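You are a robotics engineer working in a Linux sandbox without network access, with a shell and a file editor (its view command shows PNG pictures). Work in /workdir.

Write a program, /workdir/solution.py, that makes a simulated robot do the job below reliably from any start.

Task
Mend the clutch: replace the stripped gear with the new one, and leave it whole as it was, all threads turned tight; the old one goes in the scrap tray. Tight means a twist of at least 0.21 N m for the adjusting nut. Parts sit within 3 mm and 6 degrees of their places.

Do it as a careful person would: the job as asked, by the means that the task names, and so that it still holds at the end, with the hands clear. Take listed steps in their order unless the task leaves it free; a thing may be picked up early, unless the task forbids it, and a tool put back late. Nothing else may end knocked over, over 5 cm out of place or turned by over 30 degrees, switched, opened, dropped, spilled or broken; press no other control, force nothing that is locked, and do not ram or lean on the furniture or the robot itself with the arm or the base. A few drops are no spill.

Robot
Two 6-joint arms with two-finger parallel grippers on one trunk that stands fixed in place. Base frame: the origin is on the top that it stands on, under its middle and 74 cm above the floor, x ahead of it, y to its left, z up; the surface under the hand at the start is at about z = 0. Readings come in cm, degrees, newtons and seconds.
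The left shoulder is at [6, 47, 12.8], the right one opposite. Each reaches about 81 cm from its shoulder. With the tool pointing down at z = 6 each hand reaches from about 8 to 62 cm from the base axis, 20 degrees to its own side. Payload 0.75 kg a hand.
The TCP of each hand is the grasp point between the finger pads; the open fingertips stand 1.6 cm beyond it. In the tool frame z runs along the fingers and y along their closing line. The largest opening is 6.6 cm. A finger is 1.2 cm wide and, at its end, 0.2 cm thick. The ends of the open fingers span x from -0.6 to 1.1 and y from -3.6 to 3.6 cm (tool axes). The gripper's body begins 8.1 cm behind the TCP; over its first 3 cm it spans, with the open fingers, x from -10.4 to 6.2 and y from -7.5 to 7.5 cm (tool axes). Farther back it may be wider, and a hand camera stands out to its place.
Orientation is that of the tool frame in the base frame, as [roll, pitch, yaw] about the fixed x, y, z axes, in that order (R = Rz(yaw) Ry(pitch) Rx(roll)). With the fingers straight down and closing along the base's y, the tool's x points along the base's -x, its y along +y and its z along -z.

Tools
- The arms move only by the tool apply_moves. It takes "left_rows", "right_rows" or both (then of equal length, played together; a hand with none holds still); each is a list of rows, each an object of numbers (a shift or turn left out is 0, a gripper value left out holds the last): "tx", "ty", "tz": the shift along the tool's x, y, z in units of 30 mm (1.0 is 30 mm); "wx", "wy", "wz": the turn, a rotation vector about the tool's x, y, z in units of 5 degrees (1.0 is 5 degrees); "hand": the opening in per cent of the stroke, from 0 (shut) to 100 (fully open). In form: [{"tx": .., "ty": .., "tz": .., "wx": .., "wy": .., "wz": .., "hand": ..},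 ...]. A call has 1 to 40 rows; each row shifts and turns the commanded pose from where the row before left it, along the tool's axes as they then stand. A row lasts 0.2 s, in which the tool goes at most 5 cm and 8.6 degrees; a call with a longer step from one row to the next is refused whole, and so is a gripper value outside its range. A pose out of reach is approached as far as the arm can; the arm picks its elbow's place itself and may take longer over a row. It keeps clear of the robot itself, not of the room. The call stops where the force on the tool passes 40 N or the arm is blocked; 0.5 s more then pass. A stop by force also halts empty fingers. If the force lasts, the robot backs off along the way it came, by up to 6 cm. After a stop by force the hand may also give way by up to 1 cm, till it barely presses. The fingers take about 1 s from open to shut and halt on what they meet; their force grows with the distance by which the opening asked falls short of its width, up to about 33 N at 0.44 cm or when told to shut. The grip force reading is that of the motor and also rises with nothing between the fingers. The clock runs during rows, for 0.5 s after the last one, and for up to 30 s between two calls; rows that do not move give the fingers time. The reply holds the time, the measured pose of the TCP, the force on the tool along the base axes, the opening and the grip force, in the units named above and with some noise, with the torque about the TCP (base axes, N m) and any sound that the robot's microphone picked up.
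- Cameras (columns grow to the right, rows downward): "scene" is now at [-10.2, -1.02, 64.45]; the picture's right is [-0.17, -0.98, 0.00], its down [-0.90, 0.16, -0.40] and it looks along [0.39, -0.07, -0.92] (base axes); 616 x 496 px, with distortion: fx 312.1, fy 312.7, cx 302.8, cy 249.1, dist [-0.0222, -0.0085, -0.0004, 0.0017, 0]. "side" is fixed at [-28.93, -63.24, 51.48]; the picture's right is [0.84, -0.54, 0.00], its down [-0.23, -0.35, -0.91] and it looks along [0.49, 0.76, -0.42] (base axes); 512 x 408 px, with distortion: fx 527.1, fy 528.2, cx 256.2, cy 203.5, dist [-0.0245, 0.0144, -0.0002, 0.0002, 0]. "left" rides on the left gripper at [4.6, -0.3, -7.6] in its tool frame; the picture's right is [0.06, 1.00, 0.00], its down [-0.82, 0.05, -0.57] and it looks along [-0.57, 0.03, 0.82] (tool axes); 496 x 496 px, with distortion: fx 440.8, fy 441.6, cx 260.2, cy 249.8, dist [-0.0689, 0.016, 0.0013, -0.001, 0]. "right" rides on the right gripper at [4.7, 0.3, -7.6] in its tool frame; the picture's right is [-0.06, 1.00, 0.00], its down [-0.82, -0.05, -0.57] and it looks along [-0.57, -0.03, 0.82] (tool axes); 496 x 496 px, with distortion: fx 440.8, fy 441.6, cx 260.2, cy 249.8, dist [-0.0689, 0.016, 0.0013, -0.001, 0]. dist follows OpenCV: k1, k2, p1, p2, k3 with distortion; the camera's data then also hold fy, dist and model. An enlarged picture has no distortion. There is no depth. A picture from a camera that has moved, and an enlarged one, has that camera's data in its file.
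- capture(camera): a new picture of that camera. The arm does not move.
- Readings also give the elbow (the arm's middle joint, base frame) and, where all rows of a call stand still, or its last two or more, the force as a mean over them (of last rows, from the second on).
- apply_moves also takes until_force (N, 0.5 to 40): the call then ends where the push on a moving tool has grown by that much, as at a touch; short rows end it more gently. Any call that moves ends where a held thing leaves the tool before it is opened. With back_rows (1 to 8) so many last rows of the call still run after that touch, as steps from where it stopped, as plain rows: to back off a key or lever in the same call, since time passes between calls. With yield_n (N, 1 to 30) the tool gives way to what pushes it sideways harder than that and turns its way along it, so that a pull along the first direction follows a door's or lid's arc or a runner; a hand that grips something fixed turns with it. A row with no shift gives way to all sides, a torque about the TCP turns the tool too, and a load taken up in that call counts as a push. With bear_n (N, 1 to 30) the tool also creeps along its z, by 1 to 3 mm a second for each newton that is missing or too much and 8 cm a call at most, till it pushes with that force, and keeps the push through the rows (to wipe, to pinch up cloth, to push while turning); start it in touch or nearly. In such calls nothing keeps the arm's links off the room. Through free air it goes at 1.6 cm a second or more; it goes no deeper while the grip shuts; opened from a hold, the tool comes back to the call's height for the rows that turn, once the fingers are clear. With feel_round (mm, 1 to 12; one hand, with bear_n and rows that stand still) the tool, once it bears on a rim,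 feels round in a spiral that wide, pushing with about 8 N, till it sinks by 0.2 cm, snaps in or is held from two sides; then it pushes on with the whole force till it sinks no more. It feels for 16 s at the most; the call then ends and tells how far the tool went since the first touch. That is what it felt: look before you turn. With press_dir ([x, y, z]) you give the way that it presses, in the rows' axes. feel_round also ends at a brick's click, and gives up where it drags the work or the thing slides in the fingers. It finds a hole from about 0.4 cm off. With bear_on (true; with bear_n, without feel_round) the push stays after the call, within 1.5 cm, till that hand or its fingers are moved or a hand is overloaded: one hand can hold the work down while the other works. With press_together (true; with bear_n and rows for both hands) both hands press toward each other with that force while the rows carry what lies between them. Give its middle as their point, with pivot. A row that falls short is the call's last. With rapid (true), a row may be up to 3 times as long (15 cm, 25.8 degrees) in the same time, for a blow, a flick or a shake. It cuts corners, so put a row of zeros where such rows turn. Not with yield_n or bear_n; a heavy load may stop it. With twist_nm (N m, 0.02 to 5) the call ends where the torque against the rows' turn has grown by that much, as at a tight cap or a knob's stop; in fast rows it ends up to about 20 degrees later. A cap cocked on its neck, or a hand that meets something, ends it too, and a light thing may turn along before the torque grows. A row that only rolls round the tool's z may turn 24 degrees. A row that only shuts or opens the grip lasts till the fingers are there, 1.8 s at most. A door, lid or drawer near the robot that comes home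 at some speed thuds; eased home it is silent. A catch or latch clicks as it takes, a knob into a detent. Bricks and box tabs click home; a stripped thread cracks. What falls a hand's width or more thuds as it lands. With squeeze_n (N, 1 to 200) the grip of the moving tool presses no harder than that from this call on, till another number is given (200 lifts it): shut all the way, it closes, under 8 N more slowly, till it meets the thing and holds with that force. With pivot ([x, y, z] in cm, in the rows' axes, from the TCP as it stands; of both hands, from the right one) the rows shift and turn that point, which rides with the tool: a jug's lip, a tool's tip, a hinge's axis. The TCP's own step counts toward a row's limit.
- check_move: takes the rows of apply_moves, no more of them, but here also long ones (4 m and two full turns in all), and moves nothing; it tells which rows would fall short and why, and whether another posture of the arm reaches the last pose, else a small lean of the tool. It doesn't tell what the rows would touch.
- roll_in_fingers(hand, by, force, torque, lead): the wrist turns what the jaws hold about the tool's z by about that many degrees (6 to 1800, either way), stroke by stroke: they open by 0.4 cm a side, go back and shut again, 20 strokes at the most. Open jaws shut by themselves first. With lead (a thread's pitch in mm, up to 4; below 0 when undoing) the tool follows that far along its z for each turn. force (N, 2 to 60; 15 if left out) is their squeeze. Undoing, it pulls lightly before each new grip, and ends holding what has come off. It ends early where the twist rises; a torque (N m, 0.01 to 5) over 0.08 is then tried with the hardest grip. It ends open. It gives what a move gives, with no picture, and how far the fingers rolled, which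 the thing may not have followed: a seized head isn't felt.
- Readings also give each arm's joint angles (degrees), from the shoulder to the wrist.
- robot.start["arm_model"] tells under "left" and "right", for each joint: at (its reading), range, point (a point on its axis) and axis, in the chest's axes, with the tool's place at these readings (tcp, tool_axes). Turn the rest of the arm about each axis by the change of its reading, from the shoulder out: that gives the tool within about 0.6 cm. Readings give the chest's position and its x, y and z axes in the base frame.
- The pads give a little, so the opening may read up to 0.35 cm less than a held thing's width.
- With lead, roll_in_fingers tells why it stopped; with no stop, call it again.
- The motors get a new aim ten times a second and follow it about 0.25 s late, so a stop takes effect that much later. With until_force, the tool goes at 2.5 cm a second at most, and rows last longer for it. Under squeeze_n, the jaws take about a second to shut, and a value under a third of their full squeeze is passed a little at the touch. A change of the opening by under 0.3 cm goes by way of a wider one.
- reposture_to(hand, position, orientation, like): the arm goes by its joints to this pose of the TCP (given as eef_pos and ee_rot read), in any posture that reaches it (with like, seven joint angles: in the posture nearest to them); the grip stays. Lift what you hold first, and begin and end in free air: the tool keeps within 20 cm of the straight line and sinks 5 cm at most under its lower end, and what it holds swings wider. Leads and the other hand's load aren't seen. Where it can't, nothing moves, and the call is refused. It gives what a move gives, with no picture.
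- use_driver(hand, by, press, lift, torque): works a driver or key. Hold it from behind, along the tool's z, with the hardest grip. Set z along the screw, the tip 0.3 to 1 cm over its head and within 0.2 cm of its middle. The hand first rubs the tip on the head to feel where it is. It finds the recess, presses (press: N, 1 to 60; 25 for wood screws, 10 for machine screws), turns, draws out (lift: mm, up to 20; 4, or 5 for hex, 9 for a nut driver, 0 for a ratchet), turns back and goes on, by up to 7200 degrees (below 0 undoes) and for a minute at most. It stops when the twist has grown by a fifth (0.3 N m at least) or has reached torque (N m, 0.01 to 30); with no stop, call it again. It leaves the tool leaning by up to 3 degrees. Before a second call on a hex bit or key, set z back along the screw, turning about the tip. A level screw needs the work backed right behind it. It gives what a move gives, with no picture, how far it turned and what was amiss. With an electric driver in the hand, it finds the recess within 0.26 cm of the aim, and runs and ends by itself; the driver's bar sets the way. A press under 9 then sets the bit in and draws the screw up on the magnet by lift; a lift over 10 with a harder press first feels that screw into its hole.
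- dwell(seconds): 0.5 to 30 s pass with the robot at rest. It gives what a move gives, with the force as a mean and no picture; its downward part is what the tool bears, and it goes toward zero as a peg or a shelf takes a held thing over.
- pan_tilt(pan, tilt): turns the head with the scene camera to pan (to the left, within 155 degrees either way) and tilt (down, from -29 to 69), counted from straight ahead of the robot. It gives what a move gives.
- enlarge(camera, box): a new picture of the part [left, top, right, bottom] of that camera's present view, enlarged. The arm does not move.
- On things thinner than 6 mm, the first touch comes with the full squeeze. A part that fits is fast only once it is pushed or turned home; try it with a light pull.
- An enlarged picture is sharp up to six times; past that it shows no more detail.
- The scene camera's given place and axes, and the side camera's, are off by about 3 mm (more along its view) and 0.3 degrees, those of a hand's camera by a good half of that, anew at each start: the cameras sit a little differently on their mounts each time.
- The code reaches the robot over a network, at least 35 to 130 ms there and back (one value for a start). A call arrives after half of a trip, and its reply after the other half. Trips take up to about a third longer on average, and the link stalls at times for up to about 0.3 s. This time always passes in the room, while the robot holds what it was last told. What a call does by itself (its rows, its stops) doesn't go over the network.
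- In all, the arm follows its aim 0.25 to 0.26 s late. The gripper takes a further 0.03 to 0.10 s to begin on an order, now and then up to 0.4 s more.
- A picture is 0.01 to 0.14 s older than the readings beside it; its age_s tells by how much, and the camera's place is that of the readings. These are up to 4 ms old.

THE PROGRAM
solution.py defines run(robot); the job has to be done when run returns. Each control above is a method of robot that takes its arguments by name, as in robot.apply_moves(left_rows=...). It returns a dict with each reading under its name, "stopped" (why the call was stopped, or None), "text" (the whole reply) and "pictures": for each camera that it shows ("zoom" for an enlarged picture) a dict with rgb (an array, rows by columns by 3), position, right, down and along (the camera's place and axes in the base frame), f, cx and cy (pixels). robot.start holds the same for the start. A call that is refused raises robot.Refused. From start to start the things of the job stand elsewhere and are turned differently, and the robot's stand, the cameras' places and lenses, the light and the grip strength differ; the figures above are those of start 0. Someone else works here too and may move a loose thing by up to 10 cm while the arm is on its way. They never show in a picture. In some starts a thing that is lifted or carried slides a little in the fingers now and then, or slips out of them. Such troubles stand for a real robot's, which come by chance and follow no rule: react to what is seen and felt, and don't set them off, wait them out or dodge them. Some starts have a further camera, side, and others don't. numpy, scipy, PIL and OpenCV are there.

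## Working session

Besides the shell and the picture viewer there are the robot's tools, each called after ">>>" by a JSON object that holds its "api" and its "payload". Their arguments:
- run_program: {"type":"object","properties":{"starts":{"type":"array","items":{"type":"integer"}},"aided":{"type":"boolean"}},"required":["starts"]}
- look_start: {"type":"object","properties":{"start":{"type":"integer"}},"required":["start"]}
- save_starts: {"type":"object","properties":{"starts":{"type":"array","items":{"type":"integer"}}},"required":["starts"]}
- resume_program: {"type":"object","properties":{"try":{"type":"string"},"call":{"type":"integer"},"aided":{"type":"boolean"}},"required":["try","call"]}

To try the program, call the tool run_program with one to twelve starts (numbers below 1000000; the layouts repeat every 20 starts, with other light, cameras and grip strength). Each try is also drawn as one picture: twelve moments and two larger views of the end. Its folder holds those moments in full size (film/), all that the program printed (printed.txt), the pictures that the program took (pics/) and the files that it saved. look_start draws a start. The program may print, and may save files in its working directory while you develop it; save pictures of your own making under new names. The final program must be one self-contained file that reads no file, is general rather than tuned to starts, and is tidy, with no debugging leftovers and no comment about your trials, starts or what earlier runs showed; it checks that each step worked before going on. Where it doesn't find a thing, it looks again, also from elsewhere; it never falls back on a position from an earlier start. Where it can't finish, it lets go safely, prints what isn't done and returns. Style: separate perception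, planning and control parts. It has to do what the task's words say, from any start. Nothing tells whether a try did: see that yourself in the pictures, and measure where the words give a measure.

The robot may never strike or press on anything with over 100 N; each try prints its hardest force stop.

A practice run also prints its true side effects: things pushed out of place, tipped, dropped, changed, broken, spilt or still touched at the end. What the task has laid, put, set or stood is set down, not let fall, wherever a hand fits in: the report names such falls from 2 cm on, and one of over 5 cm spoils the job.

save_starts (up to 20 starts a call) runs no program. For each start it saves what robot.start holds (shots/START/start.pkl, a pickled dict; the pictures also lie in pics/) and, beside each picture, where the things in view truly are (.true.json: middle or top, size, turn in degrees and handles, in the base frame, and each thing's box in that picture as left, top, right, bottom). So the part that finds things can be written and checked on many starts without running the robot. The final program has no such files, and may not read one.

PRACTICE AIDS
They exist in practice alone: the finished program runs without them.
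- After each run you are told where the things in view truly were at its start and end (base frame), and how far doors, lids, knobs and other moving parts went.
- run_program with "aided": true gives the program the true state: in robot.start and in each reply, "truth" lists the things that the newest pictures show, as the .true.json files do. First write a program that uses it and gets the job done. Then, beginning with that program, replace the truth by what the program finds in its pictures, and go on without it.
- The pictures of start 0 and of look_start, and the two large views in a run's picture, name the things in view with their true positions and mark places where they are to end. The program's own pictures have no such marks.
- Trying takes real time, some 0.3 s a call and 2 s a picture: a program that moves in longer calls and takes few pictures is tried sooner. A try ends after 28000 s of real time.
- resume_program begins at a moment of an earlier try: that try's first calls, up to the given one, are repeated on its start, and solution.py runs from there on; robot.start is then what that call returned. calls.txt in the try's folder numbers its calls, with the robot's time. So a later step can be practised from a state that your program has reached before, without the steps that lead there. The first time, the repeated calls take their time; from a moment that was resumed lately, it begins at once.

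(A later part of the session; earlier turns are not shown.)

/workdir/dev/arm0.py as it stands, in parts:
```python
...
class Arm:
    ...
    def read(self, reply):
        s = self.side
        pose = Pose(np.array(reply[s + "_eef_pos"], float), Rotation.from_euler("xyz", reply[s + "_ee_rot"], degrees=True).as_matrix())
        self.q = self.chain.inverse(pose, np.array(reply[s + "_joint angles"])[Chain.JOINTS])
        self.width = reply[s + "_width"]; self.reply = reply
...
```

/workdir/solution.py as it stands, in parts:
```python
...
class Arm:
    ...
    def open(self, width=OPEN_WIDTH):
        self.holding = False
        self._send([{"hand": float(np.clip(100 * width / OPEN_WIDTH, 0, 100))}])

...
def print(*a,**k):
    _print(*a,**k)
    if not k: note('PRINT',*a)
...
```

>>> {"api": "run_program", "payload": {"starts": [130,131,133,135,136,137,138,139,144,145,146,147]}}

```text
start 130: the program ran to its end; ended at 1203 s after 645 calls; force stops 0; side effects: none; picture: runs/039_start130/film.png
truly, at the start (base frame, cm): new gear middle [19.0, 22.2, 2.4], turned -90.0 degrees; friction disc middle [14.5, -3.0, 7.6], turned -90.0 degrees; pressure plate middle [14.5, -3.0, 8.5], turned -90.0 degrees; clutch spring middle [14.5, -3.0, 10.1], turned -90.0 degrees; adjusting nut middle [14.5, -3.0, 11.8], turned -90.0 degrees; stripped gear middle [14.5, -3.0, 6.7], turned -90.0 degrees; scrap tray top [13.1, -24.9, 0.4], turned -70.0 degrees; clutch leaflet middle [40.8, -1.4, 13.3], turned -87.0 degrees; peg board middle [14.5, 18.0, 1.1], turned -90.0 degrees; scrap tray middle [13.1, -24.9, 1.4], turned -70.0 degrees; gearbox stand middle [14.5, -3.0, 6.1], turned -90.0 degrees
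truly, at the end (base frame, cm): new gear middle [14.6, -3.0, 6.7], turned -90.0 degrees; friction disc middle [14.6, -3.0, 7.6], turned -89.0 degrees; pressure plate middle [14.6, -2.9, 8.5], turned -91.0 degrees; clutch spring middle [14.5, -2.9, 10.1], turned -94.0 degrees; adjusting nut middle [14.6, -3.0, 11.8], turned 163.0 degrees; stripped gear middle [12.6, -24.5, 1.1], turned -105.0 degrees; scrap tray top [13.1, -24.9, 0.4], turned -70.0 degrees; scrap tray middle [13.1, -24.9, 1.4], turned -70.0 degrees; peg board middle [14.5, 18.0, 1.1], turned -90.0 degrees
The clutch is mended, its nut is tight and the stripped gear is in the tray.

start 131: the program ran to its end; ended at 1130 s after 602 calls; force stops 0; side effects: none; picture: runs/039_start131/film.png
truly, at the start (base frame, cm): new gear middle [19.0, 27.2, 2.4], turned -90.0 degrees; friction disc middle [14.5, 2.0, 7.6], turned -90.0 degrees; pressure plate middle [14.5, 2.0, 8.5], turned -90.0 degrees; clutch spring middle [14.5, 2.0, 10.1], turned -90.0 degrees; adjusting nut middle [14.5, 2.0, 11.8], turned -90.0 degrees; stripped gear middle [14.5, 2.0, 6.7], turned -90.0 degrees; scrap tray top [10.6, -21.6, 0.4], turned -69.0 degrees; clutch leaflet middle [39.6, -5.9, 13.3], turned -94.0 degrees; peg board middle [14.5, 23.0, 1.1], turned -90.0 degrees; gearbox stand middle [14.5, 2.0, 6.1], turned -90.0 degrees; scrap tray middle [10.6, -21.6, 1.4], turned -69.0 degrees
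truly, at the end (base frame, cm): new gear middle [14.5, 2.0, 6.7], turned -91.0 degrees; friction disc middle [14.6, 2.0, 7.6], turned -91.0 degrees; pressure plate middle [14.5, 1.9, 8.5], turned -91.0 degrees; clutch spring middle [14.6, 1.9, 10.1], turned -71.0 degrees; adjusting nut middle [14.5, 2.0, 11.8], turned -109.0 degrees; stripped gear middle [10.3, -21.6, 1.1], turned -90.0 degrees; scrap tray top [10.6, -21.6, 0.4], turned -69.0 degrees; peg board middle [14.5, 23.0, 1.1], turned -90.0 degrees; scrap tray middle [10.6, -21.6, 1.4], turned -69.0 degrees; clutch leaflet middle [39.6, -5.9, 13.3], turned -94.0 degrees
The clutch is mended, its nut is tight and the stripped gear is in the tray.

start 133: the program ran to its end; ended at 1206 s after 650 calls; force stops 0; side effects: none; picture: runs/039_start133/film.png
truly, at the start (base frame, cm): new gear middle [16.2, 3.4, 2.1], turned 73.0 degrees; friction disc middle [19.5, -3.0, 7.6], turned -90.0 degrees; pressure plate middle [19.5, -3.0, 8.5], turned -90.0 degrees; clutch spring middle [19.5, -3.0, 10.1], turned -90.0 degrees; adjusting nut middle [19.5, -3.0, 11.8], turned -90.0 degrees; stripped gear middle [19.5, -3.0, 6.7], turned -90.0 degrees; scrap tray top [18.6, -23.0, 0.4], turned -86.0 degrees; clutch leaflet middle [45.3, 0.7, 13.3], turned -93.0 degrees; gearbox stand middle [19.5, -3.0, 6.1], turned -90.0 degrees; scrap tray middle [18.6, -23.0, 1.4], turned -86.0 degrees; peg board middle [20.4, 18.8, 1.1], turned -92.0 degrees
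truly, at the end (base frame, cm): new gear middle [20.4, -2.0, 6.7], turned 112.0 degrees; friction disc middle [20.4, -2.0, 7.6], turned -77.0 degrees; pressure plate middle [20.4, -2.0, 8.5], turned -80.0 degrees; clutch spring middle [20.4, -2.0, 10.1], turned 58.0 degrees; adjusting nut middle [20.4, -2.0, 11.8], turned -152.0 degrees; stripped gear middle [18.5, -22.9, 1.1], turned -82.0 degrees; scrap tray top [18.6, -23.0, 0.4], turned -86.0 degrees; scrap tray middle [18.6, -23.0, 1.4], turned -86.0 degrees; peg board middle [20.4, 18.8, 1.1], turned -92.0 degrees
The clutch is mended, its nut is tight and the stripped gear is in the tray.

start 135: the program ran to its end; ended at 1110 s after 634 calls; force stops 0; side effects: none; picture: runs/039_start135/film.png
truly, at the start (base frame, cm): new gear middle [19.0, 27.2, 2.4], turned -90.0 degrees; friction disc middle [14.5, 2.0, 7.6], turned -90.0 degrees; pressure plate middle [14.5, 2.0, 8.5], turned -90.0 degrees; clutch spring middle [14.5, 2.0, 10.1], turned -90.0 degrees; adjusting nut middle [14.5, 2.0, 11.8], turned -90.0 degrees; stripped gear middle [14.5, 2.0, 6.7], turned -90.0 degrees; scrap tray top [15.1, -21.5, 0.4], turned -99.0 degrees; clutch leaflet middle [39.9, -1.8, 13.3], turned -92.0 degrees; gearbox stand middle [14.5, 2.0, 6.1], turned -90.0 degrees; peg board middle [14.5, 23.0, 1.1], turned -90.0 degrees; scrap tray middle [15.1, -21.5, 1.4], turned -99.0 degrees
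truly, at the end (base frame, cm): new gear middle [14.4, 1.8, 6.7], turned -91.0 degrees; friction disc middle [14.4, 1.8, 7.6], turned -89.0 degrees; pressure plate middle [14.4, 1.8, 8.5], turned -90.0 degrees; clutch spring middle [14.5, 1.9, 10.1], turned -90.0 degrees; adjusting nut middle [14.4, 1.9, 11.8], turned 148.0 degrees; stripped gear middle [15.4, -21.2, 1.1], turned -89.0 degrees; scrap tray top [15.1, -21.5, 0.4], turned -99.0 degrees; peg board middle [14.5, 23.0, 1.1], turned -90.0 degrees; scrap tray middle [15.1, -21.5, 1.4], turned -99.0 degrees
The clutch is mended, its nut is tight and the stripped gear is in the tray.

start 136: the program ran to its end; ended at 1116 s after 618 calls; force stops 0; side effects: none; picture: runs/039_start136/film.png
truly, at the start (base frame, cm): new gear middle [38.2, 24.3, 0.7], turned -11.0 degrees; friction disc middle [24.5, -3.0, 7.6], turned -90.0 degrees; pressure plate middle [24.5, -3.0, 8.5], turned -90.0 degrees; clutch spring middle [24.5, -3.0, 10.1], turned -90.0 degrees; adjusting nut middle [24.5, -3.0, 11.8], turned -90.0 degrees; stripped gear middle [24.5, -3.0, 6.7], turned -90.0 degrees; scrap tray top [21.8, -23.0, 0.4], turned -89.0 degrees; clutch leaflet middle [49.7, -3.9, 13.3], turned -93.0 degrees; scrap tray middle [21.8, -23.0, 1.4], turned -89.0 degrees; gearbox stand middle [24.5, -3.0, 6.1], turned -90.0 degrees; peg board middle [24.5, 18.0, 1.1], turned -90.0 degrees
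truly, at the end (base frame, cm): new gear middle [25.1, -1.6, 6.7], turned -14.0 degrees; friction disc middle [25.1, -1.6, 7.6], turned -80.0 degrees; pressure plate middle [25.1, -1.5, 8.5], turned -84.0 degrees; clutch spring middle [25.0, -1.5, 10.1], turned 63.0 degrees; adjusting nut middle [25.0, -1.5, 11.8], turned -90.0 degrees; stripped gear middle [21.5, -22.9, 1.1], turned -80.0 degrees; scrap tray top [21.8, -23.0, 0.4], turned -89.0 degrees; scrap tray middle [21.8, -23.0, 1.4], turned -89.0 degrees; peg board middle [24.5, 18.0, 1.1], turned -90.0 degrees
The clutch is mended, its nut is tight and the stripped gear is in the tray.

start 137: the program ran to its end; ended at 1086 s after 584 calls; force stops 0; side effects: none; picture: runs/039_start137/film.png
truly, at the start (base frame, cm): new gear middle [15.1, 12.3, 2.1], turned 30.0 degrees; friction disc middle [14.5, 7.0, 7.6], turned -90.0 degrees; pressure plate middle [14.5, 7.0, 8.5], turned -90.0 degrees; clutch spring middle [14.5, 7.0, 10.1], turned -90.0 degrees; adjusting nut middle [14.5, 7.0, 11.8], turned -90.0 degrees; stripped gear middle [14.5, 7.0, 6.7], turned -90.0 degrees; scrap tray top [13.5, -13.7, 0.4], turned -94.0 degrees; clutch leaflet middle [40.1, 10.9, 13.3], turned -93.0 degrees; scrap tray middle [13.5, -13.7, 1.4], turned -94.0 degrees; gearbox stand middle [14.5, 7.0, 6.1], turned -90.0 degrees; peg board middle [17.0, 28.3, 1.1], turned -100.0 degrees
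truly, at the end (base frame, cm): new gear middle [14.5, 7.1, 6.7], turned 103.0 degrees; friction disc middle [14.4, 7.1, 7.6], turned -91.0 degrees; pressure plate middle [14.4, 7.1, 8.5], turned -92.0 degrees; clutch spring middle [14.5, 7.1, 10.1], turned -92.0 degrees; adjusting nut middle [14.4, 7.1, 11.8], turned 103.0 degrees; stripped gear middle [13.5, -13.3, 1.1], turned -90.0 degrees; scrap tray top [13.5, -13.7, 0.4], turned -94.0 degrees; peg board middle [17.0, 28.3, 1.1], turned -100.0 degrees; clutch leaflet middle [40.1, 10.9, 13.3], turned -93.0 degrees; scrap tray middle [13.5, -13.7, 1.4], turned -94.0 degrees
The clutch is mended, its nut is tight and the stripped gear is in the tray.

start 138: the program ran to its end; ended at 1103 s after 589 calls; force stops 0; side effects: none; picture: runs/039_start138/film.png
truly, at the start (base frame, cm): new gear middle [14.5, 13.4, 2.1], turned 56.0 degrees; friction disc middle [14.5, 7.0, 7.6], turned -90.0 degrees; pressure plate middle [14.5, 7.0, 8.5], turned -90.0 degrees; clutch spring middle [14.5, 7.0, 10.1], turned -90.0 degrees; adjusting nut middle [14.5, 7.0, 11.8], turned -90.0 degrees; stripped gear middle [14.5, 7.0, 6.7], turned -90.0 degrees; scrap tray top [21.4, -16.0, 0.4], turned -96.0 degrees; clutch leaflet middle [40.2, 8.5, 13.3], turned -87.0 degrees; scrap tray middle [21.4, -16.0, 1.4], turned -96.0 degrees; peg board middle [14.5, 28.0, 1.1], turned -90.0 degrees; gearbox stand middle [14.5, 7.0, 6.1], turned -90.0 degrees
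truly, at the end (base frame, cm): new gear middle [14.6, 7.1, 6.7], turned -4.0 degrees; friction disc middle [14.5, 7.1, 7.6], turned -90.0 degrees; pressure plate middle [14.6, 7.1, 8.5], turned -90.0 degrees; clutch spring middle [14.6, 7.1, 10.1], turned -90.0 degrees; adjusting nut middle [14.6, 7.2, 11.8], turned -29.0 degrees; stripped gear middle [21.2, -16.1, 1.1], turned -89.0 degrees; scrap tray top [21.4, -16.0, 0.4], turned -96.0 degrees; peg board middle [14.5, 28.0, 1.1], turned -90.0 degrees; scrap tray middle [21.4, -16.0, 1.4], turned -96.0 degrees; clutch leaflet middle [40.2, 8.5, 13.3], turned -87.0 degrees
The clutch is mended, its nut is tight and the stripped gear is in the tray.

start 139: the program ran to its end; ended at 1148 s after 634 calls; force stops 0; side effects: none; picture: runs/039_start139/film.png
truly, at the start (base frame, cm): new gear middle [11.4, 13.0, 2.1], turned 0.0 degrees; friction disc middle [14.5, 7.0, 7.6], turned -90.0 degrees; pressure plate middle [14.5, 7.0, 8.5], turned -90.0 degrees; clutch spring middle [14.5, 7.0, 10.1], turned -90.0 degrees; adjusting nut middle [14.5, 7.0, 11.8], turned -90.0 degrees; stripped gear middle [14.5, 7.0, 6.7], turned -90.0 degrees; scrap tray top [17.5, -16.6, 0.4], turned -95.0 degrees; clutch leaflet middle [41.8, 6.7, 13.3], turned -90.0 degrees; scrap tray middle [17.5, -16.6, 1.4], turned -95.0 degrees; gearbox stand middle [14.5, 7.0, 6.1], turned -90.0 degrees; peg board middle [14.6, 27.9, 1.1], turned -85.0 degrees
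truly, at the end (base frame, cm): new gear middle [14.4, 7.4, 6.7], turned -78.0 degrees; friction disc middle [14.4, 7.4, 7.6], turned -93.0 degrees; pressure plate middle [14.4, 7.4, 8.5], turned -83.0 degrees; clutch spring middle [14.3, 7.5, 10.1], turned -93.0 degrees; adjusting nut middle [14.3, 7.5, 11.8], turned -44.0 degrees; stripped gear middle [18.1, -16.2, 1.1], turned -88.0 degrees; scrap tray top [17.4, -16.2, 0.4], turned -95.0 degrees; peg board middle [14.6, 27.9, 1.1], turned -85.0 degrees; scrap tray middle [17.4, -16.2, 1.4], turned -95.0 degrees; clutch leaflet middle [41.8, 6.7, 13.3], turned -90.0 degrees
The clutch is mended, its nut is tight and the stripped gear is in the tray.

start 144: the program ran to its end; ended at 1172 s after 646 calls; force stops 0; side effects: none; picture: runs/039_start144/film.png
truly, at the start (base frame, cm): new gear middle [24.0, 27.2, 2.4], turned -90.0 degrees; friction disc middle [19.5, 2.0, 7.6], turned -90.0 degrees; pressure plate middle [19.5, 2.0, 8.5], turned -90.0 degrees; clutch spring middle [19.5, 2.0, 10.1], turned -90.0 degrees; adjusting nut middle [19.5, 2.0, 11.8], turned -90.0 degrees; stripped gear middle [19.5, 2.0, 6.7], turned -90.0 degrees; scrap tray top [18.2, -22.3, 0.4], turned -105.0 degrees; clutch leaflet middle [44.4, 4.5, 13.3], turned -82.0 degrees; peg board middle [19.5, 23.0, 1.1], turned -90.0 degrees; scrap tray middle [18.2, -22.3, 1.4], turned -105.0 degrees; gearbox stand middle [19.5, 2.0, 6.1], turned -90.0 degrees
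truly, at the end (base frame, cm): new gear middle [19.6, 2.0, 6.7], turned -88.0 degrees; friction disc middle [19.6, 1.9, 7.6], turned -90.0 degrees; pressure plate middle [19.5, 1.9, 8.5], turned -94.0 degrees; clutch spring middle [19.5, 1.9, 10.1], turned -91.0 degrees; adjusting nut middle [19.5, 2.0, 11.8], turned -120.0 degrees; stripped gear middle [18.3, -22.5, 1.1], turned -90.0 degrees; scrap tray top [18.2, -22.3, 0.4], turned -105.0 degrees; peg board middle [19.5, 23.0, 1.1], turned -90.0 degrees; scrap tray middle [18.2, -22.3, 1.4], turned -105.0 degrees; clutch leaflet middle [44.4, 4.5, 13.3], turned -82.0 degrees
The clutch is mended, its nut is tight and the stripped gear is in the tray.

start 145: the program ran to its end; ended at 1068 s after 588 calls; force stops 0; side effects: none; picture: runs/039_start145/film.png
truly, at the start (base frame, cm): new gear middle [24.0, 27.2, 2.4], turned -90.0 degrees; friction disc middle [19.5, 2.0, 7.6], turned -90.0 degrees; pressure plate middle [19.5, 2.0, 8.5], turned -90.0 degrees; clutch spring middle [19.5, 2.0, 10.1], turned -90.0 degrees; adjusting nut middle [19.5, 2.0, 11.8], turned -90.0 degrees; stripped gear middle [19.5, 2.0, 6.7], turned -90.0 degrees; scrap tray top [15.5, -23.3, 0.4], turned -74.0 degrees; clutch leaflet middle [44.7, 3.0, 13.3], turned -88.0 degrees; gearbox stand middle [19.5, 2.0, 6.1], turned -90.0 degrees; peg board middle [19.5, 23.0, 1.1], turned -90.0 degrees; scrap tray middle [15.5, -23.3, 1.4], turned -74.0 degrees
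truly, at the end (base frame, cm): new gear middle [19.5, 2.1, 6.7], turned -91.0 degrees; friction disc middle [19.5, 2.1, 7.6], turned -90.0 degrees; pressure plate middle [19.5, 2.1, 8.5], turned -97.0 degrees; clutch spring middle [19.6, 2.2, 10.1], turned -89.0 degrees; adjusting nut middle [19.5, 2.1, 11.8], turned -34.0 degrees; stripped gear middle [15.4, -23.0, 1.1], turned -90.0 degrees; scrap tray top [15.6, -23.3, 0.4], turned -74.0 degrees; peg board middle [19.5, 23.0, 1.1], turned -90.0 degrees; scrap tray middle [15.6, -23.3, 1.4], turned -74.0 degrees
The clutch is mended, its nut is tight and the stripped gear is in the tray.

start 146: the program ran to its end; ended at 1072 s after 585 calls; force stops 0; side effects: none; picture: runs/039_start146/film.png
truly, at the start (base frame, cm): new gear middle [21.7, 9.9, 1.2], turned 121.0 degrees; friction disc middle [14.5, 7.0, 7.6], turned -90.0 degrees; pressure plate middle [14.5, 7.0, 8.5], turned -90.0 degrees; clutch spring middle [14.5, 7.0, 10.1], turned -90.0 degrees; adjusting nut middle [14.5, 7.0, 11.8], turned -90.0 degrees; stripped gear middle [14.5, 7.0, 6.7], turned -90.0 degrees; scrap tray top [12.0, -12.9, 0.4], turned -66.0 degrees; clutch leaflet middle [41.8, 4.0, 13.3], turned -89.0 degrees; peg board middle [15.3, 29.3, 1.1], turned -75.0 degrees; gearbox stand middle [14.5, 7.0, 6.1], turned -90.0 degrees
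truly, at the end (base frame, cm): new gear middle [14.5, 6.9, 6.7], turned 169.0 degrees; friction disc middle [14.5, 6.9, 7.6], turned -91.0 degrees; pressure plate middle [14.5, 6.9, 8.5], turned -91.0 degrees; clutch spring middle [14.5, 6.9, 10.1], turned -91.0 degrees; adjusting nut middle [14.5, 7.0, 11.8], turned 106.0 degrees; stripped gear middle [11.8, -12.4, 1.1], turned -90.0 degrees; scrap tray top [12.0, -12.9, 0.4], turned -66.0 degrees; peg board middle [15.3, 29.3, 1.1], turned -75.0 degrees; scrap tray middle [12.0, -12.9, 1.4], turned -66.0 degrees; clutch leaflet middle [41.8, 4.0, 13.3], turned -89.0 degrees
The clutch is mended, its nut is tight and the stripped gear is in the tray.

start 147: the program ran to its end; ended at 1083 s after 587 calls; force stops 0; side effects: none; picture: runs/039_start147/film.png
truly, at the start (base frame, cm): new gear middle [24.0, 27.2, 2.4], turned -90.0 degrees; friction disc middle [19.5, 2.0, 7.6], turned -90.0 degrees; pressure plate middle [19.5, 2.0, 8.5], turned -90.0 degrees; clutch spring middle [19.5, 2.0, 10.1], turned -90.0 degrees; adjusting nut middle [19.5, 2.0, 11.8], turned -90.0 degrees; stripped gear middle [19.5, 2.0, 6.7], turned -90.0 degrees; scrap tray top [22.7, -23.0, 0.4], turned -86.0 degrees; peg board middle [19.5, 23.0, 1.1], turned -90.0 degrees; clutch leaflet middle [45.6, -1.9, 13.3], turned -90.0 degrees; gearbox stand middle [19.5, 2.0, 6.1], turned -90.0 degrees; scrap tray middle [22.7, -23.0, 1.4], turned -86.0 degrees
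truly, at the end (base frame, cm): new gear middle [19.6, 2.2, 6.7], turned -90.0 degrees; friction disc middle [19.6, 2.2, 7.6], turned -88.0 degrees; pressure plate middle [19.6, 2.3, 8.5], turned -90.0 degrees; clutch spring middle [19.6, 2.2, 10.1], turned -90.0 degrees; adjusting nut middle [19.6, 2.2, 11.8], turned 3.0 degrees; stripped gear middle [23.1, -22.8, 1.1], turned -89.0 degrees; scrap tray top [22.7, -23.0, 0.4], turned -86.0 degrees; scrap tray middle [22.7, -23.0, 1.4], turned -86.0 degrees; peg board middle [19.5, 23.0, 1.1], turned -90.0 degrees
The clutch is mended, its nut is tight and the stripped gear is in the tray.
```

```bash
cd /workdir && cat mk.sh && sh mk.sh final && wc -l solution.py && grep -n -i -E "spy|open\(|imwrite|debug|truth|pickle|trial|start [0-9]" solution.py; python -c "import ast;ast.parse(open('solution.py').read());print('ok')"
```

```text
# mk.sh: debug build; mk.sh eN: with experiment; mk.sh final: tidy build
if [ "$1" = final ]; then cat src/*.py > solution.py; else cat src/*.py dev/spy.py ${1:+dev/$1.py} > solution.py; fi
python3 -m py_compile solution.py
1750 solution.py
986:    def open(self, width=OPEN_WIDTH):
1457:        arm.open(opening_for(part.grip_at(pose).width))
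1510:        arm.open(opening_for(arm.width))
1513:        arm.open()
1599:        arm.open(opening_for(NUT.grip.width))
ok
```

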